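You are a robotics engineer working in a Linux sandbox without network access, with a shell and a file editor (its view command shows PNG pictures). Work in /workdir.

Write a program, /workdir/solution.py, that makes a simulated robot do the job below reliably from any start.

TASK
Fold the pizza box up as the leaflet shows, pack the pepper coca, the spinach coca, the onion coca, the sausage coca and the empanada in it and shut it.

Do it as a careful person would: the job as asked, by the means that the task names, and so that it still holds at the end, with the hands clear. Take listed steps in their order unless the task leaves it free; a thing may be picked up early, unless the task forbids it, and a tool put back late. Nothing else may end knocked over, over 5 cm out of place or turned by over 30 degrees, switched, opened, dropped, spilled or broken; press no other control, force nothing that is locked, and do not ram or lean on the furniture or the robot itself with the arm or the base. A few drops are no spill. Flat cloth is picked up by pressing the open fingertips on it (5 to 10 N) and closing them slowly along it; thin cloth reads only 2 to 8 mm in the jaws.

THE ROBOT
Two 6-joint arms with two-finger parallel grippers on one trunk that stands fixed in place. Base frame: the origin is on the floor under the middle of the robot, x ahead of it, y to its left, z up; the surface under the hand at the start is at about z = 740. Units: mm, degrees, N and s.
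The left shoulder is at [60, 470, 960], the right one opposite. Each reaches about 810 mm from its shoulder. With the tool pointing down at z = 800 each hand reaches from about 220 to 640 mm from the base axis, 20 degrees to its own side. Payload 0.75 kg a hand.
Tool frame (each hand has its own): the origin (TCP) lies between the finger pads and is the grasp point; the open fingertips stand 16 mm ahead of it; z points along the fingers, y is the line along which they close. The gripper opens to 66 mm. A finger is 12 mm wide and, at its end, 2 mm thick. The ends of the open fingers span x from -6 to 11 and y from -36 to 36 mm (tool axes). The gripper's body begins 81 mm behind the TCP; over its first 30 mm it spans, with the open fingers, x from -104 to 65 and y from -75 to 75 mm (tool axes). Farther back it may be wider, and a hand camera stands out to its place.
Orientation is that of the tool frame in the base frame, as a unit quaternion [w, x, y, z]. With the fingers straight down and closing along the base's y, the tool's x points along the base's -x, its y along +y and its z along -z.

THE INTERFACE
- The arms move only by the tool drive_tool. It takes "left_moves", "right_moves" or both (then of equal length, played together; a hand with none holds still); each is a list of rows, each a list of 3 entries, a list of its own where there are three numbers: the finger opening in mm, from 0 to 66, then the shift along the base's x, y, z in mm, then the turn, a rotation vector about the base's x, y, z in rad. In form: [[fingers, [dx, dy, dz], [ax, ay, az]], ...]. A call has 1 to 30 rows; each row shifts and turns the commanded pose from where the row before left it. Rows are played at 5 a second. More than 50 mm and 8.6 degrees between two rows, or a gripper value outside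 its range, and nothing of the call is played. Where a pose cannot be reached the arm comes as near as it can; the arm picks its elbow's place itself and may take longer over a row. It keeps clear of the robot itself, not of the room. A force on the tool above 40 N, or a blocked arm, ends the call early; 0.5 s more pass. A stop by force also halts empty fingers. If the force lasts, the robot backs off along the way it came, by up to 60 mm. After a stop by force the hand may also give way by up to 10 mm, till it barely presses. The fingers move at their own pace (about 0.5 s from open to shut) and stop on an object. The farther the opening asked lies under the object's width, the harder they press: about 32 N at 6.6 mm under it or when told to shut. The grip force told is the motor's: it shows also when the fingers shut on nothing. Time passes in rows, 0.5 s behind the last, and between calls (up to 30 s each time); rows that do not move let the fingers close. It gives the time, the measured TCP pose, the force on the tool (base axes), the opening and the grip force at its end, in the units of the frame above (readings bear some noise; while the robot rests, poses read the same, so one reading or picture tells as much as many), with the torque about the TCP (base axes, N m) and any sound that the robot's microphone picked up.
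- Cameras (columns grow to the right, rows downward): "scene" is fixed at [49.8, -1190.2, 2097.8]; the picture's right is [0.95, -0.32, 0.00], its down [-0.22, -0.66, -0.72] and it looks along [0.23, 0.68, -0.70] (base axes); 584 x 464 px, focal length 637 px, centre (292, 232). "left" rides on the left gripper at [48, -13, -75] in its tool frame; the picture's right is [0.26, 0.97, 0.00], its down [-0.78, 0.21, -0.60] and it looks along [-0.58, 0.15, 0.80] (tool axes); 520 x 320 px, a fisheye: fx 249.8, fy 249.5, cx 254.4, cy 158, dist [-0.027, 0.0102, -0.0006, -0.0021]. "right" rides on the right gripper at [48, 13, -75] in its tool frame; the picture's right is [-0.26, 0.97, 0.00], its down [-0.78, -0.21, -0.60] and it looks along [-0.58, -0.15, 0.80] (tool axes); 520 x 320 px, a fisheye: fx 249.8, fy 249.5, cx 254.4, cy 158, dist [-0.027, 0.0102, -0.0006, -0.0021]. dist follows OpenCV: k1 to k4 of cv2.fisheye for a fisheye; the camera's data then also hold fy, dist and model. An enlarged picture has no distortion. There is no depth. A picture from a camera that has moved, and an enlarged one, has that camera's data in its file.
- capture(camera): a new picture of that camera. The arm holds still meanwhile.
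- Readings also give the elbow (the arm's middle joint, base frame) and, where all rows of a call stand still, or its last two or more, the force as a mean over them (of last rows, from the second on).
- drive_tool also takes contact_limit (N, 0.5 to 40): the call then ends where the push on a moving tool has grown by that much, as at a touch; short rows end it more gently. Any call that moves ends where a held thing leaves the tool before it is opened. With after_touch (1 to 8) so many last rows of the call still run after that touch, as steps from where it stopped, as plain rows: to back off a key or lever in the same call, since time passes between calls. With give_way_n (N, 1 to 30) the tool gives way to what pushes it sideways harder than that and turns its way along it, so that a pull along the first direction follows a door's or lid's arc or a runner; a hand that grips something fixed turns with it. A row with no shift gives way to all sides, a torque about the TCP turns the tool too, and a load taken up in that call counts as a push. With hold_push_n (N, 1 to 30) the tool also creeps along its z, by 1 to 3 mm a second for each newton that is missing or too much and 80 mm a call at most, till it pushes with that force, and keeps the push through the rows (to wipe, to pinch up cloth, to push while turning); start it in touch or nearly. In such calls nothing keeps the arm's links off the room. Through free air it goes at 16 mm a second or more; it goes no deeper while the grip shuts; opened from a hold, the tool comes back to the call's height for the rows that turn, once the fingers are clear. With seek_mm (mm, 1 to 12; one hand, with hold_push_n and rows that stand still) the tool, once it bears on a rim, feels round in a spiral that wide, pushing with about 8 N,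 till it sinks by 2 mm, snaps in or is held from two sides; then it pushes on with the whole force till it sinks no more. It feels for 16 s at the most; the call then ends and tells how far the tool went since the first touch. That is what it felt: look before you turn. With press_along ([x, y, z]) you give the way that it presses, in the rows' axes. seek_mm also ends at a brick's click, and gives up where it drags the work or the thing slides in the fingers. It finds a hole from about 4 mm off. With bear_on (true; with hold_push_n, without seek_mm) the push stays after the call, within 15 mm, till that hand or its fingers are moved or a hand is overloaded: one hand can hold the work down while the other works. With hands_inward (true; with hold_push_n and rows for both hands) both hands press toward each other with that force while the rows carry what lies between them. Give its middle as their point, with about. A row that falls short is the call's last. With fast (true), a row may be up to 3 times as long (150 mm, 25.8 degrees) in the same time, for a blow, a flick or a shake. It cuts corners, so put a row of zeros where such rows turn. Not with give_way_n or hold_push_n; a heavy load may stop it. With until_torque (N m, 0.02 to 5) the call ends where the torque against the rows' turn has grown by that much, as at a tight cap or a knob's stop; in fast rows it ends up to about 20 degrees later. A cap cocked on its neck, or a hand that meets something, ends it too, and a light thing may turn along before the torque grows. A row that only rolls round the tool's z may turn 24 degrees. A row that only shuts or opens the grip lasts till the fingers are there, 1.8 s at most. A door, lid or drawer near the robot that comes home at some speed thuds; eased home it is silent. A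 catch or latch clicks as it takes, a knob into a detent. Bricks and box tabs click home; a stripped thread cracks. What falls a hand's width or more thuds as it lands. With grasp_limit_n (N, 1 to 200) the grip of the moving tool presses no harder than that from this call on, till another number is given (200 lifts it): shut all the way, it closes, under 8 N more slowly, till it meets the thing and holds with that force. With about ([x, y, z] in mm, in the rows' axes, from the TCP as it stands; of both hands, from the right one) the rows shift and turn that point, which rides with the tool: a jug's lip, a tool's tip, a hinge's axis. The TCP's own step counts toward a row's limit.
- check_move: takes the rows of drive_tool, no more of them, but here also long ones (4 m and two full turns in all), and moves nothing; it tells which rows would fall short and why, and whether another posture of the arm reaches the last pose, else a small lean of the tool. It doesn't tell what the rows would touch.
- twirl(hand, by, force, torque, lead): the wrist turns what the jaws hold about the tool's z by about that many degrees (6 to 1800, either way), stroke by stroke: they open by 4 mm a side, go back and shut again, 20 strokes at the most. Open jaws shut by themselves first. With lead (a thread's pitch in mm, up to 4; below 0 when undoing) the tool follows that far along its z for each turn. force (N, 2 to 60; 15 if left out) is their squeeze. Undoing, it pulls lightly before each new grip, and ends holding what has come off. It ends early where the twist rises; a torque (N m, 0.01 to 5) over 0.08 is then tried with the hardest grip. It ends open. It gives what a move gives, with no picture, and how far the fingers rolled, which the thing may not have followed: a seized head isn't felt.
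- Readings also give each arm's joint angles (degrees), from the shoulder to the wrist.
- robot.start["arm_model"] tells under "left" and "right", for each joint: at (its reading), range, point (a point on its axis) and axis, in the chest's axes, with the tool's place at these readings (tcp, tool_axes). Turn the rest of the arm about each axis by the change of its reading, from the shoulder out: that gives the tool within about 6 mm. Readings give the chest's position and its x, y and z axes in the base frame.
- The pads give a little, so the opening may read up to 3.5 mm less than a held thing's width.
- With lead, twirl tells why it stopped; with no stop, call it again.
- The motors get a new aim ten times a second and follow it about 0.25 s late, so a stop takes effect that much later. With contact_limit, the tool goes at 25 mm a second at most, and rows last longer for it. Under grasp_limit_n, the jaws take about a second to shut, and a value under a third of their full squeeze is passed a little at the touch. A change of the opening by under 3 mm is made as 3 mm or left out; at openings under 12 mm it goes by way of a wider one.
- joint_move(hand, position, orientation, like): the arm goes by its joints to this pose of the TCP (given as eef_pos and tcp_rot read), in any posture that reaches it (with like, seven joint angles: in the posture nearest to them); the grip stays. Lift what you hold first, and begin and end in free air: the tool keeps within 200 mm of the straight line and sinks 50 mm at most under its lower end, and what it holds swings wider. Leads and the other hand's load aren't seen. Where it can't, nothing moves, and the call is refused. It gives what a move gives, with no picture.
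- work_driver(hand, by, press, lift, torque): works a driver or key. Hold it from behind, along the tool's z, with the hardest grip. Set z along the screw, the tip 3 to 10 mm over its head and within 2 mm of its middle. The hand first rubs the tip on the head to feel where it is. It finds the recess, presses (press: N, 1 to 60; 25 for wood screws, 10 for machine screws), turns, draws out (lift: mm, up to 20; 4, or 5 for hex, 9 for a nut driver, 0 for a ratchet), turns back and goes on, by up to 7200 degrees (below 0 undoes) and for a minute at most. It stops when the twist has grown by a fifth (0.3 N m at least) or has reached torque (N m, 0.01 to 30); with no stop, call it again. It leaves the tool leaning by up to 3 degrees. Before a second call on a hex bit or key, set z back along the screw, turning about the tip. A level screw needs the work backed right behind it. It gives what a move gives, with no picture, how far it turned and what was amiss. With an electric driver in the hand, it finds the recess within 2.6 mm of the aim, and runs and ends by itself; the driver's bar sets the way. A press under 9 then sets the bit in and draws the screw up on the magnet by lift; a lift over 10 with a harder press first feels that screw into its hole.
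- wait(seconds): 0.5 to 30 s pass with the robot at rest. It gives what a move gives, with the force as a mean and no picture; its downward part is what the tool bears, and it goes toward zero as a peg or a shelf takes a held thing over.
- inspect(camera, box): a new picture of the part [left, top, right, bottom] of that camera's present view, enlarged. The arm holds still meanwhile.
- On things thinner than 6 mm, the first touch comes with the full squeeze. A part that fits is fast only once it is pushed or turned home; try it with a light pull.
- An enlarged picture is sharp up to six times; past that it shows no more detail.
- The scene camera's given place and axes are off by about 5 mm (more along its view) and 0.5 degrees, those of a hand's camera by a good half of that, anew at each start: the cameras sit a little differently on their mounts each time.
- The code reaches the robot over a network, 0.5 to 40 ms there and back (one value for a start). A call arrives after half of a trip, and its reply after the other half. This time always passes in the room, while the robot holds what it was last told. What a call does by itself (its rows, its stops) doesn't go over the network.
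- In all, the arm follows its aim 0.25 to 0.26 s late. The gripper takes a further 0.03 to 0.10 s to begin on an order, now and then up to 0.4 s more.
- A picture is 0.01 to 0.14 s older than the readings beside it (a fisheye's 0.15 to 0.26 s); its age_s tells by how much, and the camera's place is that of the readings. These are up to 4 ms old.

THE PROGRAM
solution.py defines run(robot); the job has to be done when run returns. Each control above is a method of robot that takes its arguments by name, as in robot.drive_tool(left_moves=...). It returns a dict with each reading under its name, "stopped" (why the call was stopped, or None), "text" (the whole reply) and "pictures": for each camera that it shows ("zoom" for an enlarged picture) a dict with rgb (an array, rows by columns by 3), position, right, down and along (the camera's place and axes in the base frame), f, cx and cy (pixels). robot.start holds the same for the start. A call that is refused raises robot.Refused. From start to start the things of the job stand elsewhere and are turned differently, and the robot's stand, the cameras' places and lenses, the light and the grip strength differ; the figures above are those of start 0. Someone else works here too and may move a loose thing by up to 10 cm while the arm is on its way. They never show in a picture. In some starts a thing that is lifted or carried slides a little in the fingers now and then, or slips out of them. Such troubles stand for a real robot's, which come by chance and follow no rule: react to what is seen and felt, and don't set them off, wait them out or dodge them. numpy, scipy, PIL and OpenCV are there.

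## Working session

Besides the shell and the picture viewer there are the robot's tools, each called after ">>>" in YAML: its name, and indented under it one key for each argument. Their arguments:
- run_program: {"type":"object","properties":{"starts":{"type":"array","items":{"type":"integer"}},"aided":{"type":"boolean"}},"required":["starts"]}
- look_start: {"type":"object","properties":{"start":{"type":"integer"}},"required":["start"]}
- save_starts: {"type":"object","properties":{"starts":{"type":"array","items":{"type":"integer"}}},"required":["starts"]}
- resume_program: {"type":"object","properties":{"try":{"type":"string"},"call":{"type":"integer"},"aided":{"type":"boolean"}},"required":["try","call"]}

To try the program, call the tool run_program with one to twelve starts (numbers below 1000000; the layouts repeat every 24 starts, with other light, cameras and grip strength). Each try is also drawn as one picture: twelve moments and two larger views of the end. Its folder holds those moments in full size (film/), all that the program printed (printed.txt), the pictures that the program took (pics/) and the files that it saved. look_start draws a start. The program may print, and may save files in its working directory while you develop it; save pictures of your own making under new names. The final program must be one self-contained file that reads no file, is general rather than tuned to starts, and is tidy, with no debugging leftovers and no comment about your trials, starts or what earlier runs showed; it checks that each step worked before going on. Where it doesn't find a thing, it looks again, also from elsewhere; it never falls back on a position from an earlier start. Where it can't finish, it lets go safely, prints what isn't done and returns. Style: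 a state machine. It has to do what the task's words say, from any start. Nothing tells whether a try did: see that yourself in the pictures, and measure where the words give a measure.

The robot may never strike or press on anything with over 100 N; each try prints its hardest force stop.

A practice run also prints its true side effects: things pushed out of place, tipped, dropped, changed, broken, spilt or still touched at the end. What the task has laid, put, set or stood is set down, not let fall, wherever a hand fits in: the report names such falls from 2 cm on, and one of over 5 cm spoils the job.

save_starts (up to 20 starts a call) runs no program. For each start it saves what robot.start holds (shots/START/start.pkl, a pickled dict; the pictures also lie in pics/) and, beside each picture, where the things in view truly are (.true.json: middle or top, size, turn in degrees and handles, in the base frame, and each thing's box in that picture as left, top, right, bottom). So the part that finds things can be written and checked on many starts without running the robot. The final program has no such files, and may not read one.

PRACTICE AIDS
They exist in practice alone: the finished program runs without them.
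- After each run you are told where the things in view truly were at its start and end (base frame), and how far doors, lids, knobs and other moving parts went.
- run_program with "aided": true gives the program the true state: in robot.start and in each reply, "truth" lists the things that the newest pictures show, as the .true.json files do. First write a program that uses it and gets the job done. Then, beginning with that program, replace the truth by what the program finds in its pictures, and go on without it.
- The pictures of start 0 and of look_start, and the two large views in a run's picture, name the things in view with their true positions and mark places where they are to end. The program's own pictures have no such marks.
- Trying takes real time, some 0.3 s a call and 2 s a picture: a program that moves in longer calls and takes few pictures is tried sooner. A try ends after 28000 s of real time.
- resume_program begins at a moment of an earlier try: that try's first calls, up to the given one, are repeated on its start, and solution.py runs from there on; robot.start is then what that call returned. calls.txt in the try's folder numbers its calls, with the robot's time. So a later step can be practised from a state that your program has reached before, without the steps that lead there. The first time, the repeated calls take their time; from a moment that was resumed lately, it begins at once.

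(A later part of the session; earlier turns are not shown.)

```bash
cd /workdir; cat src/b_card.py src/c_arm.py
```

```text
# ---------------------------------------------------------------- the box
# Its frame: the origin on the table under the middle of the base, u across the box, v from the front to
# the lid. Each panel is given as it lies in the flat blank, with a point of its crease and the way out.

Panel = namedtuple("Panel", "parent crease out outline")
THICKNESS = 3.0
WALL = 51.2
SIDES = ("right side", "left side")
FRONT_EARS = ("right front ear", "left front ear")
BACK_EARS = ("right back ear", "left back ear")
WINGS = ("right lid wing", "left lid wing")
FRONT_CHAIN = ("front wall", "wall top", "inner wall")
FLAP = "lid flap"


def blank_panels():
    def strip(parent, v0, v1, half0, half1):
        outline = np.array([(half0, v0), (half1, v1), (-half1, v1), (-half0, v0)])
        return Panel(parent, Y * v0, Y * np.sign(v1 - v0), outline)

    panels = {
        "base": strip(None, -91.5, 91.5, 101.5, 101.5),
        "front wall": strip("base", -91.5, -142.7, 102, 102),
        "wall top": strip("front wall", -142.7, -149.2, 98, 98),
        "inner wall": strip("wall top", -149.2, -199.8, 98, 95),
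        "back wall": strip("base", 91.5, 142.7, 102, 102),
        "lid": strip("back wall", 142.7, 315.6, 97, 97),
        FLAP: strip("lid", 315.6, 357.6, 92, 80)}
    side = np.array([(101.5, -88.2), (152.7, -88.2), (152.7, 88.2), (101.5, 88.2)])
    ear = np.array([(104.5, 88.2), (150.9, 88.2), (150.9, 127), (141, 146.8), (104.5, 146.8)])
    wing = np.array([(97, 149), (108, 152), (116, 159), (124, 169), (132, 182), (139, 196), (139, 292.5), (97, 308)])
    for k, u in enumerate((1, -1)):
        panels[SIDES[k]] = Panel("base", X * u * 101.5, X * u, side * [u, 1])
        panels[WINGS[k]] = Panel("lid", np.array([u * 97, 245, 0.0]), X * u, wing * [u, 1])
        for names, v in ((FRONT_EARS, -1), (BACK_EARS, 1)):
            panels[names[k]] = Panel(SIDES[k], np.array([u * 101.5, v * 88.2, 0]), Y * v, ear * [u, v])
    return panels


PANELS = blank_panels()
CREASES = list(PANELS)[1:]
SLOTS = [np.array([(37, -87), (74, -87), (74, -83), (37, -83)]) * [u, 1.0] for u in (1, -1)]
TABS = [np.array([(38.5, -202.4), (71.5, -202.4), (71.5, -199), (38.5, -199)]) * [u, 1.0] for u in (1, -1)]


def panel_poses(angles):
    """For each panel the pose that takes it from the flat blank's middle plane to where it is folded."""
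    poses = {"base": pose(Z * THICKNESS / 2)}
    for name in CREASES:
        panel = PANELS[name]
        poses[name] = poses[panel.parent] @ swing(panel.crease, np.cross(panel.out, Z), angles.get(name, 0))
    return poses


def hangs_on(name, crease):
    return name is not None and (name == crease or hangs_on(PANELS[name].parent, crease))


def filled(outline, spacing=8):
    """Points all over a flat panel."""
    corners = outline.astype(np.float32)
    inner = [p for p in grid(*map(np.arange, corners.min(0), corners.max(0), (spacing, spacing)))
             if cv2.pointPolygonTest(corners, tuple(p), False) > 0]
    rim = [np.linspace(a, b, int(length(a - b) / 5) + 2) for a, b in zip(outline, np.roll(outline, 1, 0))]
    return np.pad(np.vstack(inner + rim), ((0, 0), (0, 1)))


PANEL_POINTS = {name: filled(panel.outline) for name, panel in PANELS.items()}


def card_points(angles, but=()):
    return np.vstack([placed(T, PANEL_POINTS[name]) for name, T in panel_poses(angles).items() if name not in but])


def card_corners(angles):
    return np.vstack([placed(T, np.pad(PANELS[name].outline, ((0, 0), (0, 1))))
                      for name, T in panel_poses(angles).items()])


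def springback(bent):
    """Where a crease comes to rest after it was bent this far."""
    return np.maximum(0.63 * bent - 10.5, 0)


class Solid:
    """The box as slabs with white faces and brown cut edges, to tell which edges a camera can see."""
    BROWN, WHITE = 0, 1
    MOST_FACES = 10

    def __init__(self):
        slabs = [(name, panel.outline, THICKNESS / 2, False) for name, panel in PANELS.items()]
        slabs += [("inner wall", tab, THICKNESS / 2, False) for tab in TABS]
        slabs += [("base", slot, THICKNESS / 2 + 0.05, True) for slot in SLOTS]
        self.owners = [list(PANELS).index(slab[0]) for slab in slabs]
        self.planes = np.tile([0, 0, 1, -1e4], (len(slabs), self.MOST_FACES, 1))
        self.colours = np.zeros(self.planes.shape[:2], int)
        samples = []
        for k, (name, outline, half, is_hole) in enumerate(slabs):
            self.planes[k, :2] = [0, 0, 1, -half], [0, 0, -1, -half]
            self.colours[k, :2] = self.BROWN if is_hole else self.WHITE
            corners = np.pad(outline, ((0, 0), (0, 1)))
            for face, (a, b) in enumerate(zip(corners, np.roll(corners, 1, 0)), 2):
                normal = unit(np.cross(b - a, Z))
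                normal *= np.sign(normal @ (a - corners.mean(0)))
                self.planes[k, face] = np.r_[normal, -normal @ a]
                creased = not is_hole and self.is_crease(name, a, b)
                self.colours[k, face] = self.WHITE if creased else self.BROWN
                count = int(length(b - a) / 6) + 1
                for share, z in product((np.arange(count) + 0.5) / count, (half,) if is_hole else (half, -half)):
                    samples.append((a + (b - a) * share + Z * z, unit(b - a), self.owners[k], 1.5 if creased else 0.25))
        self.points, self.tangents, self.panels, self.doubt = map(np.array, zip(*samples))
        self.turns_with = np.array([[hangs_on(name, crease) for crease in CREASES] for name in PANELS])

    @staticmethod
    def is_crease(name, a, b):
        return any(abs((np.array([a, b]) - panel.crease) @ panel.out).max() < 0.1
                   for other, panel in PANELS.items() if name in (other, panel.parent))

    def cast(self, poses, origin, rays):
        """The colour that each ray meets, and how far away."""
        planes = (self.planes @ inverse(poses[self.owners])).astype(np.float32)
        height = planes[..., :3] @ origin.astype(np.float32) + planes[..., 3]
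        slope = (rays.astype(np.float32) @ planes[..., :3].reshape(-1, 3).T).reshape((len(rays),) + height.shape)
        slope[slope == 0] = 1e-9
        reach = -height / slope
        entry = np.where(slope < 0, reach, 0)
        near, far = entry.max(2), np.where(slope > 0, reach, 1e6).min(2)
        near[(near >= far) | (near <= 0)] = 1e6
        each, slab = np.arange(len(rays)), near.argmin(1)
        depth = near[each, slab]
        return np.where(depth < 1e6, self.colours[slab, entry[each, slab].argmax(1)], self.BROWN), depth

    def edges(self, angles, origin, pixel, among=slice(None)):
        """The visible borders of white card: points, directions away from the white, and which samples."""
        poses = np.array(list(panel_poses(angles).values()))
        index = np.arange(len(self.points))[among]
        T = poses[self.panels[index]]
        points = np.einsum("nij,nj->ni", T[:, :3, :3], self.points[index]) + T[:, :3, 3]
        rays = unit(points - origin)
        across = np.cross(rays, np.einsum("nij,nj->ni", T[:, :3, :3], self.tangents[index]))
        keep = (self.cast(poses, origin, rays)[1] > length(points - origin) - 0.8) & (length(across) > 0.3)
        index, points, rays, across = index[keep], points[keep], rays[keep], unit(across[keep])
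        before, after = (self.cast(poses, origin, rays + across * pixel * side)[0] for side in (-0.6, 0.6))
        keep = before + after == self.WHITE
        return points[keep], (across * (before - after)[:, None])[keep], index[keep]

    @staticmethod
    def crease_axes(angles):
        poses = panel_poses(angles)
        return (np.array([placed(poses[name], PANELS[name].crease) for name in CREASES]),
                np.array([poses[name][:3, :3] @ np.cross(PANELS[name].out, Z) for name in CREASES]))


SOLID = Solid()


# ---------------------------------------------------------------- the arms

UPPER_ARM, FOREARM, HAND, ELBOW_CRANK = 305.86, 300.0, 199.7, 11.236
WRIST_REACH = 592.0
JOINT_FRICTION = np.array([0.1, 0.68, 0.3, 0.2, 0.28, 0.2])
JOINT_STIFFNESS = np.array([900, 5000, 4000, 200, 1300, 180.0])
OPEN = 66.0
DOWN = np.diag([-1.0, 1.0, -1.0])

Step = namedtuple("Step", "pose width force", defaults=(None, None, None))
Drive = namedtuple("Drive", "command aim lag width force")
STILL = Step()
RELAX = Step(force=NO_FORCE)


def block_points(*spans, spacing=14):
    points = grid(*[np.linspace(a, b, int((b - a) / spacing) + 2) for a, b in spans])
    return points[((points == points.min(0)) | (points == points.max(0))).any(1)]


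@lru_cache
def finger_points(width, side):
    """One wedge-shaped finger, in the tool's frame."""
    points = []
    for depth in np.linspace(0, 97, 14):
        taper = min(depth, 60) * 0.36
        for x, y in product(np.linspace(-4 - taper, 8 + taper, 4), (max(0, depth - 25) * 0.1, 2 + taper)):
            points.append((x, side * (width / 2 + y), FINGERTIP - depth))
    return np.array(points)


HAND_BLOCKS = [block_points((-22, 22), (-75, 75), (-111, -81)), block_points((36, 62), (-25, 25), (-88, -63)),
               block_points((-104, -40), (-21, 21), (-150, -95)), block_points((-35, 33), (-28, 28), (-215, -81))]
FOREARM_POINTS = np.array([(along, 32 * cos(a), 32 * sin(a)) for along in range(0, 320, 24) for a in range(0, 360, 45)])
HAND_CORNERS = np.vstack([grid((-22, 22), (-75, 75), (-111, -81)), grid((-104, -40), (-21, 21), (-150, -95)),
                          grid((62,), (-25, 25), (-88, -63)), grid((0,), (0,), (-215,))])
FINGER_CORNERS = np.vstack([grid((2.5,), (-35, 35), (FINGERTIP,)), grid((-15, 19), (-46, 46), (-14,)),
                            grid((-26, 30), (-57, 57), (-44,))])


def hand_parts(T, width):
    return [placed(T, part) for part in (finger_points(width, 1), finger_points(width, -1), *HAND_BLOCKS)]


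class Linkage:
    """The kinematics of one arm: yaw, shoulder and elbow, then a roll, pitch, roll wrist."""

    def __init__(self, shoulder):
        self.shoulder = np.array(shoulder, float)

    def forward(self, q):
        """The tool's pose, and the points and axes of the joints."""
        upper = turn(Z, q[0]) @ turn(Y, q[1] + ELBOW_CRANK)
        fore = upper @ turn(Y, q[2] - ELBOW_CRANK)
        rolled = fore @ turn(Z, q[3])
        R = rolled @ turn(Y, q[4]) @ turn(Z, q[5])
        elbow = self.shoulder + UPPER_ARM * upper[:, 2]
        wrist = elbow + FOREARM * fore[:, 2]
        return (pose(wrist + HAND * R[:, 2], R), np.array([self.shoulder, self.shoulder, elbow, wrist, wrist, wrist]),
                np.array([Z, upper[:, 1], upper[:, 1], fore[:, 2], rolled[:, 1], R[:, 2]]))

    def pose(self, q):
        return self.forward(q)[0]

    def tip_jacobian(self, q):
        """The fingertips' shift for each radian of each joint."""
        T, points, axes = self.forward(q)
        return np.cross(axes, placed(T, Z * FINGERTIP) - points).T

    def joints(self, T, least_bend=0.0):
        """The joint angles for a pose, or for each of many. Out of reach, the elbow is as straight as it may be."""
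        wrist = T[..., :3, 3] - HAND * T[..., :3, 2] - self.shoulder
        out, up = length(wrist[..., :2]), wrist[..., 2]
        stretch = (out ** 2 + up ** 2 - UPPER_ARM ** 2 - FOREARM ** 2) / (2 * UPPER_ARM * FOREARM)
        bend = np.degrees(np.arccos(np.clip(stretch, -1, cos(least_bend))))
        yaw = bearing(wrist[..., 1], wrist[..., 0])
        tilt = bearing(out, up) - bearing(FOREARM * sin(bend), UPPER_ARM + FOREARM * cos(bend))
        c, s, cy, sy = (v[..., None] for v in (cos(tilt + bend), sin(tilt + bend), cos(yaw), sin(yaw)))
        ahead, y = cy * T[..., 0, :3] + sy * T[..., 1, :3], cy * T[..., 1, :3] - sy * T[..., 0, :3]
        x, z = c * ahead - s * T[..., 2, :3], s * ahead + c * T[..., 2, :3]
        pitch = np.degrees(np.arccos(np.clip(z[..., 2], -1, 1)))
        return np.stack([yaw, tilt - ELBOW_CRANK, bend + ELBOW_CRANK, bearing(y[..., 2], x[..., 2]), pitch,
                         bearing(z[..., 1], -z[..., 0])], -1)

    def joints_near(self, T, near):
        q = self.joints(T, 13)
        both = near + wrapped(np.array([q, q * [1, 1, 1, 1, -1, 1] + [0, 0, 0, 180, 0, 180]]) - near)
        return both[abs(both - near).sum(1).argmin()]

    def parts(self, T, width):
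        """Points on the fingers, the hand and the forearm, for a pose or for each of many."""
        q = self.joints(T)
        heading, tilt = planar(q[..., :1] * Z)[..., :3, :3], q[..., 1:2] + ELBOW_CRANK
        elbow = self.shoulder + UPPER_ARM * (heading[..., 0] * sin(tilt) + Z * cos(tilt))
        along = unit(placed(T, -HAND * Z) - elbow)
        axes = np.stack([along, heading[..., 1], np.cross(along, heading[..., 1])], -2)
        return hand_parts(T, width) + [elbow[..., None, :] + FOREARM_POINTS @ axes]


class Arm:
    """One soft arm. Poses given to it are true ones: it allows for its offsets, friction and give."""

    def __init__(self, rig, name):
        self.rig, self.name = rig, name
        self.side = 1 if name == "left" else -1
        self.linkage = Linkage((60, 470 * self.side, 960))
        self.parking = pose((290, 450 * self.side, 990), DOWN)
        self.usual_joints = np.array([-45 * self.side, 25, 85, 0, 65, 0])
        self.drive = Drive(self.read_pose(), self.read_joints(), np.zeros(6), self.width, NO_FORCE)
        self.bias = np.zeros(6)
        self.fixed_lag = None
        self.holding = False

    def reading(self, what):
        return self.rig.reply[f"{self.name}_{what}"]

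    def read_pose(self):
        return pose(self.reading("eef_pos"), Rotation.from_quat(np.roll(self.reading("tcp_rot"), -1)).as_matrix())

    def read_joints(self):
        return self.linkage.joints(self.read_pose())

    @property
    def width(self):
        return float(np.clip(self.reading("width"), 0, OPEN))

    @property
    def felt(self):
        return np.array(self.reading("contact_force"))

    def true(self, q):
        return self.rig.tracker.true_joints(self, q)

    def motor(self, q):
        return self.rig.tracker.motor_joints(self, q)

    @property
    def pose(self):
        return self.linkage.pose(self.true(self.read_joints()))

    @property
    def aim(self):
        return self.linkage.pose(self.true(self.drive.aim))

    @property
    def other(self):
        return self.rig.arms[self is self.rig.arms[0]]

    def outward(self, point):
        return unit((point - self.linkage.shoulder) * [1, 1, 0])

    def natural(self, point, tipped=0.0):
        """The rotation in which the arm reaches for a point with its wrist unrolled."""
        return leaning(self.outward(point), tipped)

    def cloud(self, paths, width=OPEN):
        """The room that the arm takes along a path of poses, or along each of many."""
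        points = np.concatenate(self.linkage.parts(np.asarray(paths), width), -2)
        return points.reshape(points.shape[:-3] + (-1, 3))

    def ease(self, paths):
        """How far the joints stay from their limits along each path of poses; below 0 it cannot be played."""
        q = self.motor(self.linkage.joints(paths))
        rolls = abs(np.unwrap(q[..., [3, 5]], period=360, axis=-2)).max(-1)
        return np.min([(67 - q[..., 1]) / 5, (q[..., 2] - 27) / 18, (150 - q[..., 2]) / 8, (q[..., 4] - 14) / 8,
                       (120 - q[..., 4]) / 5, (165 - rolls) / 10], axis=(0, -1))

    def miss(self):
        """How far the fingertips are from where they should be."""
        return placed(self.aim, Z * FINGERTIP) - placed(self.pose, Z * FINGERTIP)

    def force_to_arrive(self, axes=3, most=14.0):
        """The push that makes up for that miss; with two axes, only its level part."""
        J = self.linkage.tip_jacobian(self.read_joints())[:axes]
        give = np.radians(J / JOINT_STIFFNESS) @ J.T + 0.15 * np.eye(axes)
        force = self.drive.force.copy()
        force[:axes] = capped(force[:axes] + 0.85 * np.linalg.solve(give, self.miss()[:axes]), most)
        return force

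    def push_for(self, reading, most=34.0):
        """The downward push that brings the force read to about so much."""
        lacking = np.sqrt(max(reading ** 2 - self.felt[:2] @ self.felt[:2], 100)) - self.felt[2]
        return -Z * np.clip(-self.drive.force[2] + np.clip(0.8 * lacking, -8, 12), 0, most)

    def fix_lag(self, start, end):
        """Keep the allowance for friction steady through a move in touch, so that the push does not jump."""
        self.fixed_lag = 0.85 * np.clip(wrapped(self.linkage.joints(end) - self.linkage.joints(start)), -1, 1)

    def plan(self, steps, pace, spin):
        """The drive's state after each row on the way through these steps."""
        _, q, lag, width, force = self.drive
        here, states = self.aim, []
        for step in steps:
            goal = here if step.pose is None else step.pose
            push = force if step.force is None else step.force
            width = width if step.width is None else float(np.clip(step.width, 0, OPEN))
            way = difference(goal, here)
            count = int(np.ceil(max(length(way[:3]) / pace, length(way[3:]) / spin, length(push - force) / 5, 1) - 1e-6))
            for share in np.arange(1, count + 1) / count:
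                last, q = q, self.motor(self.linkage.joints_near(nudged(here, way * share), self.true(q)))
                lag = np.clip(lag + (q - last) / 0.06, -1, 1) if self.fixed_lag is None else self.fixed_lag
                now = force + (push - force) * share
                lead = JOINT_FRICTION * lag + now @ self.linkage.tip_jacobian(q) / JOINT_STIFFNESS
                states.append(Drive(nudged(self.linkage.pose(q + lead), self.bias), q, lag, width, now))
            here, force = goal, push
        return states

    def learn_bias(self):
        """In free air: take in how far from its command the arm has come to rest."""
        q = self.read_joints()
        rest = self.linkage.pose(q + JOINT_FRICTION * self.drive.lag)
        self.drive, self.bias = self.drive._replace(aim=q), difference(self.drive.command, rest)
        if length(self.bias[3:]) > 6:
            self.drive, self.bias = self.drive._replace(command=rest), np.zeros(6)

    def take_stop(self):
        """After a stop the command lies where the tool has got to."""
        here = self.read_pose()
        self.drive = Drive(here, self.linkage.joints(nudged(here, -self.bias)), np.zeros(6), self.drive.width, NO_FORCE)
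        self.fixed_lag = None

    def take_shortfall(self):
        lead = difference(self.drive.command, self.linkage.pose(self.drive.aim))
        self.drive = self.drive._replace(command=nudged(self.read_pose(), lead), aim=self.read_joints())

    def within_reach(self, T):
        """A pose, drawn in toward the shoulder as far as it takes."""
        wrist = placed(T, -HAND * Z) - self.linkage.shoulder
        beyond = length(wrist[:2]) - np.sqrt(max(WRIST_REACH ** 2 - wrist[2] ** 2, 0))
        return shifted(T, -max(beyond, 0) * unit(wrist * [1, 1, 0]))

    def route(self, goal, width=None, height=0.0):
        """Steps that rise, cross over while the joints turn the way their ranges allow, and come down."""
        start = self.aim
        q0, q1 = self.true(self.drive.aim), self.linkage.joints(goal)
        level = max(start[2, 3], goal[2, 3], height)
        shares = np.linspace(0, 1, int(abs(q1 - q0).max() / 20) + 2)[0 if level > start[2, 3] + 3 else 1:]
        places = [np.r_[start[:2, 3] + (goal - start)[:2, 3] * share, level] for share in shares]
        poses = [pose(place, self.linkage.pose(q0 + (q1 - q0) * share)[:3, :3]) for place, share in zip(places, shares)]
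        return [Step(self.within_reach(T), width if share else None) for T, share in zip(poses, shares)] + [Step(goal, width)]

    def move(self, *steps, **options):
        self.rig.move({self: steps}, **options)

    def glide(self, *steps, pace=45):
        self.move(*steps, pace=pace, spin=8, free=True)
```

```bash
cd /workdir; cat src/f_rig.py; cat dev/tr.py; cat dev/shim.py
```

```text
# ---------------------------------------------------------------- the robot

class Rig:
    """Both arms with their cameras, and what is known of the box and the room."""
    MOST_ROWS, ROW_SHIFT, ROW_TURN = 30, 49.0, 8.5

    def __init__(self, robot):
        self.robot, self.reply = robot, robot.start
        self.tracker, self.room = Tracker(), Room()
        self.arms = Arm(self, "left"), Arm(self, "right")
        self.foods, self.packed, self.set_down = {}, {}, set()
        self.clicks = 0

    @property
    def box(self):
        return planar(self.tracker.place)

    @property
    def angles(self):
        return self.tracker.angles

    def assume_moved(self, way, mm, degrees):
        """The box has gone some way, given in its own frame."""
        self.tracker.assume_place(np.r_[placed(self.box, np.r_[way[:2], 0])[:2], self.tracker.place[2] + way[2]], mm, degrees)

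    def call(self, control, **arguments):
        try:
            self.reply = control(**arguments)
        except self.robot.Refused as refusal:
            raise Stopped(str(refusal)) from refusal
        self.clicks += self.reply.get("heard", "").count("click")

    # ---- moving

    def move(self, ways, pace=30, spin=6, free=False, late=False, laden=False, **options):
        """Play each arm's steps together.

        free: the move ends in free air. late: the fingers keep time with the arm, which lags a row.
        laden: a thing leaving the fingers ends the move.
        """
        plans = {arm: arm.plan(steps, pace, spin) for arm, steps in ways.items()}
        count = max(map(len, plans.values())) + free + late
        for arm, plan in plans.items():
            plan += plan[-1:] * (count - len(plan))
            if late:
                plan[:] = [state._replace(width=before.width) for state, before in zip(plan, [arm.drive] + plan)]
        done = false_alarms = 0
        while done < count:
            rows, reached = self.rows(plans, done)
            self.call(self.robot.drive_tool, **{f"{arm.name}_moves": rows[arm] for arm in plans}, **options)
            why = self.reply["stopped"]
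            if why:
                for arm in self.arms:
                    plans.setdefault(arm, [arm.drive] * count)
                    arm.take_stop()
                false_alarms += 1
                if laden or "held thing" not in why or false_alarms > 3:
                    raise Stopped(why)
                row = re.search(r"row (\d+)", why)
                done = reached[min(int(row.group(1)), len(reached)) - 1] if row else done
                continue
            done = reached[-1] + 1
            for arm, plan in plans.items():
                arm.drive = plan[done - 1]
                if any(key.startswith(f"{arm.name} hand out") for key in self.reply):
                    arm.take_shortfall()
        if free:
            for arm in ways:
                arm.learn_bias()

    def rows(self, plans, first):
        """As many rows as one call takes, and for each the state that it leads to."""
        rows, reached = {arm: [] for arm in plans}, []
        last = {arm: arm.drive.command for arm in plans}
        for k in range(first, max(map(len, plans.values()))):
            ways = {arm: difference(plan[k].command, last[arm]) for arm, plan in plans.items()}
            parts = int(max(max(length(w[:3]) / self.ROW_SHIFT, length(w[3:]) / self.ROW_TURN) for w in ways.values())) + 1
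            if len(reached) + parts > self.MOST_ROWS:
                break
            for arm, way in ways.items():
                rows[arm] += [[plans[arm][k].width, list(way[:3] / parts), list(np.radians(way[3:]) / parts)]] * parts
                last[arm] = plans[arm][k].command
            reached += [k] * parts
        return rows, reached

    def wait(self, seconds):
        while seconds >= 0.5:
            self.call(self.robot.wait, seconds=float(min(seconds, 30)))
            seconds -= 30

    def safe_height(self, between=None):
        """How high the tool clears the box, anywhere or on the straight way between two poses."""
        card = placed(self.box, np.vstack([card_points(angles) for angles in self.tracker.possible_angles()]))
        if between:
            card = card[cKDTree(np.linspace(*between, 20)[:, :2, 3]).query(card[:, :2])[0] < 130]
        return card[:, 2].max(initial=TABLE + 30) + FINGERTIP + 30

    def fly(self, arm, goal, width=OPEN):
        self.make_way({arm: goal})
        arm.glide(*arm.route(goal, width, self.safe_height()))

    def make_way(self, goals):
        """Park each idle arm that is in the way of the other one."""
        for arm, goal in goals.items():
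            if not arm.other.holding:
                route = arm.cloud([step.pose for step in arm.route(goal, OPEN, self.safe_height())])
                if cKDTree(route).query(arm.other.cloud([arm.other.aim]), distance_upper_bound=60)[0].min() < 50:
                    self.park(arm.other)

    def park(self, *arms):
        away = [arm for arm in arms if length(difference(arm.aim, arm.parking)) > 30]
        if away:
            self.move({arm: arm.route(arm.parking, OPEN, self.safe_height()) for arm in away}, 45, 8, free=True)

    # ---- looking

    def picture(self, arm):
        picture = Picture(self.robot.capture(camera=arm.name)["pictures"][arm.name], arm)
        if arm.width > 30:
            self.tracker.fit_fingers(picture)
        parts = hand_parts(arm.pose, arm.width)[:2] + arm.other.linkage.parts(arm.other.pose, arm.other.width)
        picture.hide(self.tracker.camera(picture), parts)
        return picture

    def look(self, arm):
        """Update the box from where this hand is. Tells whether the picture agrees with what is known."""
        return self.tracker.fit_box(self.picture(arm))

    def vantages(self, target):
        """Hands and poses from which a point is well seen, the handiest first."""
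        for arm in sorted(self.arms, key=lambda arm: length(target - arm.linkage.shoulder)):
            out = arm.outward(target)
            views = (pose(target + [-60, 50 * arm.side, 230], DOWN), pose(target - 110 * out + 170 * Z, arm.natural(target)),
                     pose(target + [-130, 150 * arm.side, 280], DOWN))
            for view in views:
                view[2, 3] = max(view[2, 3], self.safe_height())
                if self.comfort(arm, view[None]) > 0.3:
                    yield arm, view

    def comfort(self, arm, paths):
        """How well an arm can play each path, in its joints and clear of the room."""
        ease = np.array(arm.ease(paths))
        likely = ease > 0
        ease[likely] = np.minimum(ease[likely], self.room.ease(paths[likely]))
        return ease

    def look_for_foods(self, arm, around, reach=190):
        """Take note of the foods that this hand sees round a point: those that are well packed, and the others."""
        picture = self.picture(arm)
        for name, food in find_foods(picture, self.tracker.camera(picture), around, reach).items():
            if self.is_well_packed(food):
                self.accept(food)
            elif food.score > (SURE if name in self.packed else self.foods[name].score if name in self.foods else 0):
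                self.packed.pop(name, None)
                self.foods[name] = food

    def is_well_packed(self, food):
        place = self.in_tray(food)
        return (food.name in self.set_down and place is not None and clearance(place) > -2
                and all(length((place - other)[:2]) > 42 for other in self.packed_but(food.name)))

    def accept(self, food):
        self.foods.pop(food.name, None)
        self.packed[food.name] = self.in_tray(food)

    def packed_but(self, name):
        return [place for other, place in self.packed.items() if other != name]

    def in_tray(self, food):
        """Where a food lies in the box's frame, if it lies within the walls."""
        u, v, _ = placed(inverse(self.box), food.pose[:3, 3])
        return np.array([u, v, food.place[2] - self.tracker.place[2]]) if abs(u) < 95 and abs(v) < 85 else None

    def inspect(self, creases=(), within=1.5, first=None):
        """Look at the box, if given with one hand from where it is, until its place and these creases are known well."""
        poses = panel_poses(self.angles)
        middles = [placed(poses[name], PANEL_POINTS[name].mean(0)) for name in creases]
        views = list(self.vantages(placed(self.box, np.mean(middles + [Y * 30], 0) * [1, 1, 0])))
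        for arm, view in ([(first, None)] if first else []) + views:
            if view is not None:
                self.fly(arm, view)
            if not self.look(arm):
                self.tracker.loosen(max(15, self.tracker.place_doubt[0]), 5)
            elif self.tracker.knows(creases, within):
                return True
        return False
"trace of calls: python3 dev/tr.py run from to [crease shorts]"
exec(open('/workdir/dev/ld.py').read())
L,K=load(sys.argv[1]); a,b=int(sys.argv[2]),int(sys.argv[3]); names=sys.argv[4].split(',') if len(sys.argv)>4 else []
rig=fake_rig(pickle.load(open('/workdir/shots/0/start.pkl','rb'))); last={}
for l in L:
    if not a<=l['n']<=b or 'time' not in l['r'] or l['where'][:3] in ('fly','par','tou'): continue
    box,A,fresh=l['truth']; r=l['r']; out=[l['n'],l['where'].split('<')[0][:16],f"t{r['time']:.0f}"]
    if box is not None: out.append('box %.0f %.0f %.0f'%tuple(box[:3])+(f' /{box[3]:.0f}' if box[3]>1 else ''))
    out+= [f"{short(n)}={v:.0f}" for n,v in A.items() if short(n) in names and n in fresh]
    rig.reply=r; rig.tracker.x=l['x']
    for arm in rig.arms:
        if arm.name in l.get('drive',{}) and l['drive'][arm.name][4].any() or arm.name in l.get('drive',{}) and arm.pose[2,3]<830:
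            arm.drive=Drive(*l['drive'][arm.name]); Rb=rig.box[:3,:3]; p=placed(inverse(rig.box)@arm.pose,[2.5,0,16])
            out.append(f"|{arm.name[0]} {p.round().astype(int)} miss{(Rb.T@arm.miss()).round().astype(int)} ff{(Rb.T@arm.drive.force).round().astype(int)} F{(Rb.T@arm.felt).round().astype(int)} w{arm.width:.0f} G{r[arm.name+'_grip_force']:.0f}")
    print(' '.join(' '.join(map(str,out)).split()).replace('[ ','['))


# ======== development shim
import pickle as _pk, sys as _sys, time as _time, traceback as _tb, copy as _copy
np.set_printoptions(precision=1, suppress=True, linewidth=200)
_LOG = []; _MARKS = {}; _LOOKS = []; _TXT = []; _G = {'n': 0, 'T': {}, 'fresh': set()}
RESUME = None; UNTIL = None; PATCH = None; _T0 = _time.time()
def _short(n): return ''.join(w[0] for w in n.split()).upper().replace('LW', 'W') if n != 'lid' else 'L'
def _where():
    f = _sys._getframe(2); out = []
    while f:
        n = f.f_code.co_name
        if n[0] not in '_<' and n not in ('move', 'glide', 'run', 'step', 'call'): out.append(f'{n}:{f.f_lineno}' if not out else n)
        if n == 'run': break
        f = f.f_back
    return '<'.join(out[:3])
def say(*a): _TXT.append(f"{_G['n']} " + ' '.join(map(str, a)))
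def _truth():
    T = _G['T']; b = T.get('pizza box')
    return (np.r_[b['centre'][:2], b['yaw'], b['tilt']] if b else None), {n: t['now'] for n, t in T.items() if 'now' in t}, set(_G['fresh'])
class _Robot:
    def __init__(s, r): s.r = r; s.start = r.start; s.Refused = r.Refused; s._note(r.start)
    def _note(s, r):
        tr = r.get('truth') or []
        for t in tr: _G['T'][t['name'].replace('pizza box ', '')] = t
        _G['fresh'] = {t['name'].replace('pizza box ', '') for t in tr}
    def __getattr__(s, name):
        def _call(**kw):
            w = _where(); _G['n'] += 1; t0 = _time.time(); r = getattr(s.r, name)(**kw); dt = _time.time() - t0; s._note(r); rig = _G['job'].rig
            if r.get('stopped'): say('STOP', w, re.sub('stopped in|the force on the tool passed its limit| hand', '', r['stopped'])[:34])
            if r.get('heard'): say('HEARD', w, r['heard'])
            for k in r:
                if ' hand out' in k: say('SHORT', w, k[:5], str(r[k])[-60:])
            _LOG.append(dict(n=_G['n'], dt=dt, what=name, where=w, r={k: v for k, v in r.items() if k not in ('pictures', 'truth', 'text')}, truth=_truth(), x=rig.tracker.x.copy(),
                             foods={n: t for n, t in _G['T'].items() if n in _G['fresh'] and ('coca' in n or n == 'empanada')}))
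            return r
        return _call
_move = Rig.move
def _move2(s, ways, *a, **k):
    try: return _move(s, ways, *a, **k)
    finally: _LOG[-1]['drive'] = {a.name: tuple(a.drive) for a in ways}
Rig.move = _move2
_fit = Tracker.fit_box
def _fit2(s, p):
    x0, P0, g0 = s.x.copy(), s.P.copy(), s.guesses; t = _time.process_time(); ok = _fit(s, p)
    if p.arm: _LOOKS.append(dict(n=p.n, arm=p.arm.name, joints=p.joints, mount=p.mount, clear=np.packbits(p.clear), x0=x0, P0=P0, g0=g0, x=s.x.copy(), sd=np.sqrt(np.diag(s.P)), ok=ok, truth=_truth(), t=_time.process_time() - t, where=_where()))
    if not ok: say('NOFIT', p.n, _where())
    return ok
Tracker.fit_box = _fit2
_pinit = Picture.__init__
def _pinit2(s, *a, **k): _pinit(s, *a, **k); s.n = _G['n']
Picture.__init__ = _pinit2
def _state(job):
    rig = job.rig
    return dict(room=dict(rig.room.__dict__)) | _copy.deepcopy(dict(x=rig.tracker.x, P=rig.tracker.P, guesses=rig.tracker.guesses, arms=[(tuple(a.drive), a.bias) for a in rig.arms], T=_G['T'], food=({n: tuple(f) for n, f in rig.foods.items()}, rig.packed, rig.set_down, rig.clicks),
        job={k: v for k, v in job.__dict__.items() if k not in ('rig', 'tracker', 'trouble') and not callable(v)}, reply={k: v for k, v in rig.reply.items() if k not in ('pictures',)}))
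_step = Job.step
def _step2(s, state):
    _MARKS[_G['n']] = (state, _state(s))
    if UNTIL and UNTIL(s, state): return None
    try: nxt = _step(s, state)
    except Stopped as e: 'stopped in' in str(e) or say('EXC', str(e)[:60]); raise
    except Stuck as e: say('STUCK', str(e)); raise
    b, A, fresh = _truth(); E = s.rig.angles; D = s.tracker.doubts; old = _G.get('E', {}); _G['E'] = E
    txt = ' '.join(f"{_short(n)}={E[n]:.0f}" + (f"~{D[n]:.0f}" if D[n] > 2 else '') + (f"({A[n]:.0f})" if n in A and abs(A[n] - E[n]) > 1.5 else '') for n in E
                   if abs(E[n] - old.get(n, 0)) > 1.5 or n in fresh and abs(A[n] - E[n]) > 3)
    err = '' if b is None or abs(wrapped(s.tracker.place - b[:3])).max() < 3 else f' err{wrapped(s.tracker.place - b[:3]).round().astype(int)}'
    say(f"{state}>{nxt}", *s.tracker.place.round().astype(int), txt + err)
    return nxt
Job.step = _step2
def run(robot):
    t0 = _time.time(); r = _Robot(robot); job = _G['job'] = Job(r); state = 'survey'
    try:
        if robot.start.get('time', 0) > 0.5:
            _MARKS.update({k: v for k, v in _pk.load(open(f'/workdir/runs/{RESUME[0]}/marks.pkl', 'rb')).items() if k <= RESUME[1]}); state, m = _MARKS[RESUME[1]]; m = _copy.deepcopy(m); _G['n'] = RESUME[1]
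            rig = job.rig; rig.tracker.x, rig.tracker.P, rig.tracker.guesses, rig.reply = m['x'], m['P'], m.get('guesses', ()), m['reply']; rig.room.__dict__.update(m['room']); job.__dict__.update(m['job']); _G['T'] = {**m['T'], **_G['T']}; _G['E'] = rig.angles
            F, rig.packed, rig.set_down, rig.clicks = m['food']; rig.foods = {n: Food(*f) for n, f in F.items()}
            for a, (d, b) in zip(rig.arms, m['arms']): a.drive, a.bias = Drive(*d), b
            if len(RESUME) > 2: state = RESUME[2]
        if PATCH: PATCH(job)
        job.run(state)
    except Exception: say('CRASH', ' '.join(f'{f.name}:{f.lineno}' for f in _tb.extract_tb(_sys.exc_info()[2])[-3:]), repr(_sys.exc_info()[1])[:200])
    say(f'end {_time.strftime("%H:%M")} real {_time.time() - t0:.0f}s cpu {_time.process_time():.0f}s sim {job.rig.reply["time"]:.0f}s')
    _pk.dump((_LOG, _LOOKS), open('log.pkl', 'wb')); _pk.dump(_MARKS, open('marks.pkl', 'wb')); open('say.txt', 'w').write('\n'.join(_TXT) + '\n'); print(' ' * 1700)
def _layout():
    import json
    c = np.array(_G['T']['pizza box']['centre'][:2])
    return min(range(24), key=lambda s: min(length(c - t['centre'][:2]) for t in json.load(open(f'/workdir/shots/{s}/pics/000_scene.true.json'))['things'] if t['name'] == 'pizza box'))
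```

```bash
cd /workdir; python3 dev/tr.py 086_start37 311 356 FW,WT,IW,RS,LS; grep -n "HEARD\|fold_front\|lock_front" runs/086_start31/say.txt runs/086_start41/say.txt runs/086_start26/say.txt | cut -c1-170
```

```text
314 hover:1494 t860 box 362 56 156 FW=-0 LS=92 IW=-0 WT=0 |r [-99 64 61] miss[0 0 0] ff[0 0 0] F[3 6 2] w30 G0
315 hover:1496 t861 box 362 56 156 RS=92 FW=-0 LS=92 IW=-0 WT=0 |r [-101 62 62] miss[0 0 0] ff[0 0 0] F[4 6 2] w30 G0
316 take:1620 t862 box 362 56 156 FW=-0 LS=92 IW=-0 WT=0 |r [-102 52 29] miss[1 -2 1] ff[0 0 0] F[2 7 2] w30 G0
317 take:1621 t864 box 362 56 156 FW=-0 LS=92 IW=-0 WT=0 |r [-102 51 29] miss[1 -1 1] ff[0 0 0] F[2 6 2] w2 G31
320 hover:1494 t871 box 362 57 156 FW=-0 LS=92 IW=-0 WT=0 |l [2 -188 32] miss[0 0 0] ff[0 0 0] F[2 0 2] w60 G0
321 raise_wall:1966 t872 box 362 58 156 FW=-0 LS=92 IW=-0 WT=0 |l [0 -185 22] miss[0 0 0] ff[0 0 0] F[3 -1 2] w60 G0
322 raise_wall:1969 t874 box 360 53 155 /11 FW=0 LS=80 IW=-0 WT=0 |r [-100 52 68] miss[-1 -2 6] ff[0 0 0] F[0 0 -6] w2 G31
323 raise_wall:1970 t875 box 360 53 156 /11 FW=0 LS=80 IW=-0 WT=0 |l [0 -160 21] miss[0 0 0] ff[0 0 0] F[-6 -1 -4] w60 G0
324 stand_at:1627 t877 box 359 54 156 FW=6 LS=91 IW=2 WT=3 |r [-102 51 29] miss[0 -1 1] ff[0 0 -14] F[1 1 13] w2 G31
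325 raise_wall:1972 t882 box 357 53 156 FW=31 LS=90 IW=1 WT=1
329 hover:1494 t887 box 357 53 156 FW=31 LS=90 IW=1 WT=1 |l [2 -221 38] miss[0 0 0] ff[0 0 0] F[5 0 3] w30 G0
330 hover:1496 t888 box 357 53 156 FW=31 LS=90 IW=1 WT=1 |l [-1 -221 39] miss[0 0 0] ff[0 0 0] F[3 1 1] w30 G0
331 roll:1995 t895 box 357 52 157 RS=91 FW=90 LS=90 IW=54 WT=98
332 roll:1995 t896 box 357 52 157 RS=91 FW=90 LS=90 IW=60 WT=98 |l [0 -78 13] miss[0 -1 -1] ff[0 0 -1] F[-1 3 10] w26 G8
333 rock:1634 t899 box 357 52 156 RS=91 FW=90 LS=92 IW=60 WT=97 |r [-104 53 28] miss[1 -2 1] ff[1 0 -14] F[-4 -9 8] w2 G31
334 squeeze:2005 t900 box 357 52 156 RS=91 FW=89 LS=92 IW=68 WT=93 |l [0 -80 13] miss[0 0 -3] ff[0 0 0] F[5 -1 10] w23 G25
335 squeeze:2005 t902 box 358 52 156 RS=91 FW=89 LS=92 IW=84 WT=82 |l [0 -82 13] miss[0 0 -3] ff[0 0 0] F[-1 1 7] w19 G26
336 squeeze:2005 t904 box 360 57 154 RS=91 FW=90 LS=92 IW=111 WT=70 |l [-5 -92 14] miss[5 9 -4] ff[0 -4 0] F[-3 7 -2] w8 G26
337 squeeze:2009 t906 box 360 57 154 RS=91 FW=90 LS=92 IW=110 WT=70 |l [-4 -91 13] miss[4 8 -3] ff[0 0 -9] F[-8 2 7] w9 G8
338 pull_down:2017 t907 box 359 56 154 RS=91 FW=90 LS=92 IW=109 WT=70 |l [3 -92 20] miss[-3 4 4] ff[0 0 0] F[-4 1 -4] w15 G0
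339 pull_down:2018 t909 box 359 56 154 RS=91 FW=90 LS=92 IW=111 WT=70 |l [3 -91 21] miss[-3 3 3] ff[0 0 0] F[-4 2 0] w8 G31
340 pull_down:2019 t910 box 359 56 154 RS=91 FW=90 LS=92 IW=110 WT=70 |l [3 -91 20] miss[-3 2 2] ff[0 0 -14] F[-1 2 20] w8 G31
341 pull_down:2021 t912 box 359 56 154 RS=91 FW=90 LS=92 IW=110 WT=70 |l [3 -91 19] miss[-3 2 3] ff[0 0 -22] F[-9 3 13] w8 G31
342 squeeze:2009 t915 box 358 56 154 RS=91 FW=90 LS=92 IW=110 WT=70 |l [3 -91 18] miss[-3 2 3] ff[0 0 -9] F[-4 4 2] w9 G6
343 pull_down:2017 t916 box 358 56 154 RS=91 FW=90 LS=92 IW=109 WT=70 |l [4 -92 20] miss[-4 4 3] ff[0 0 0] F[1 -1 -4] w15 G0
344 pull_down:2018 t917 box 358 56 154 RS=91 FW=90 LS=92 IW=111 WT=69 |l [4 -91 21] miss[-4 3 3] ff[0 0 0] F[2 1 0] w8 G31
345 pull_down:2019 t919 box 358 56 154 RS=91 FW=90 LS=92 IW=111 WT=69 |l [4 -91 20] miss[-4 2 2] ff[0 0 -14] F[1 1 20] w8 G31
346 pull_down:2021 t921 box 358 56 154 RS=91 FW=90 LS=92 IW=110 WT=70 |l [4 -90 19] miss[-4 2 3] ff[0 0 -22] F[-4 3 12] w8 G31
347 squeeze:2009 t924 box 358 56 154 RS=91 FW=90 LS=92 IW=110 WT=70 |l [4 -90 19] miss[-4 2 3] ff[0 0 -9] F[-2 2 2] w9 G6
348 pull_down:2017 t925 box 358 56 154 RS=91 FW=90 LS=92 IW=107 WT=70 |l [2 -91 21] miss[-2 3 2] ff[0 0 0] F[2 -1 -3] w15 G0
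349 pull_down:2018 t926 box 357 56 154 RS=91 FW=90 LS=92 IW=111 WT=69 |l [3 -90 22] miss[-3 2 1] ff[0 0 0] F[2 1 -1] w8 G31
350 pull_down:2019 t927 box 357 56 154 RS=91 FW=90 LS=92 IW=111 WT=69 |l [3 -90 21] miss[-3 1 0] ff[0 0 -14] F[0 1 22] w8 G31
351 pull_down:2021 t930 box 357 56 154 RS=91 FW=90 LS=92 IW=110 WT=70 |l [3 -90 20] miss[-3 1 1] ff[0 0 -21] F[-8 4 12] w8 G31
352 t933 box 357 56 154 RS=91 FW=52 LS=92 IW=65 WT=54
353 let_go:1640 t935 box 357 56 154 RS=91 FW=52 LS=92 IW=65 WT=54
runs/086_start31/say.txt:22:294 fold_ears>fold_front 411 20 150  err[-3  6  1]
runs/086_start31/say.txt:23:305 fold_front>fold_front 411 19 149 RS=92 err[-2  5  1]
runs/086_start31/say.txt:24:316 fold_front>fold_front 413 19 149 LS=93 err[-1  6  1]
runs/086_start31/say.txt:25:343 HEARD squeeze:2009 click, click
runs/086_start31/say.txt:27:356 fold_front>fold_front 404 24 147 FW=51~5(90) WT=36~2(80) IW=63~8(99) RFE=86~2(90) LS=89 err[-2  4  1]
runs/086_start31/say.txt:31:369 recover>fold_front 405 24 147 WT=36~3(80) RFE=86~3(90) err[-1  4  1]
runs/086_start31/say.txt:33:380 fold_front>fold_front 405 24 147 WT=36~3(80) RFE=86~3(90) err[-1  4  1]
runs/086_start31/say.txt:34:412 fold_front>fold_front 402 25 147 FW=89 WT=84~2 IW=96~2 RFE=90 LFE=90 err[1 4 1]
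runs/086_start31/say.txt:35:412 fold_front>lock_front 402 25 147  err[1 4 1]
runs/086_start31/say.txt:36:420 lock_front>lock_front 398 28 147  err[-3  6  1]
runs/086_start31/say.txt:37:427 lock_front>lock_front 398 29 147  err[-2  6  1]
runs/086_start31/say.txt:38:434 lock_front>lock_front 397 29 147 WT=84~2(87) IW=96~2(92) err[-3  6  1]
runs/086_start31/say.txt:39:434 lock_front>fold_wings 397 29 147 WT=84~2(87) IW=96~2(92) err[-3  6  1]
runs/086_start41/say.txt:17:277 fold_ears>fold_front 399 43 150 
runs/086_start41/say.txt:18:305 HEARD pull_down:2018<squeeze click, click
runs/086_start41/say.txt:19:313 fold_front>fold_front 393 43 150 FW=89 WT=84~2(82) IW=96~2(98) LFE=90 LBE=100(97)
runs/086_start41/say.txt:20:313 fold_front>lock_front 393 43 150 
runs/086_start41/say.txt:21:313 lock_front>fold_wings 393 43 150 
runs/086_start26/say.txt:18:301 fold_ears>fold_front 349 60 156  err[4 6 1]
runs/086_start26/say.txt:20:334 HEARD pull_down:2021<squeeze click, click
runs/086_start26/say.txt:21:340 fold_front>fold_front 345 57 156 FW=89 WT=84~2(80) IW=96~2(99) RS=96(91) LFE=90 err[0 6 2]
runs/086_start26/say.txt:22:340 fold_front>lock_front 345 57 156 WT=84~2(80) IW=96~2(99) err[0 6 2]
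runs/086_start26/say.txt:23:340 lock_front>fold_wings 345 57 156 WT=84~2(80) IW=96~2(99) err[0 6 2]
```

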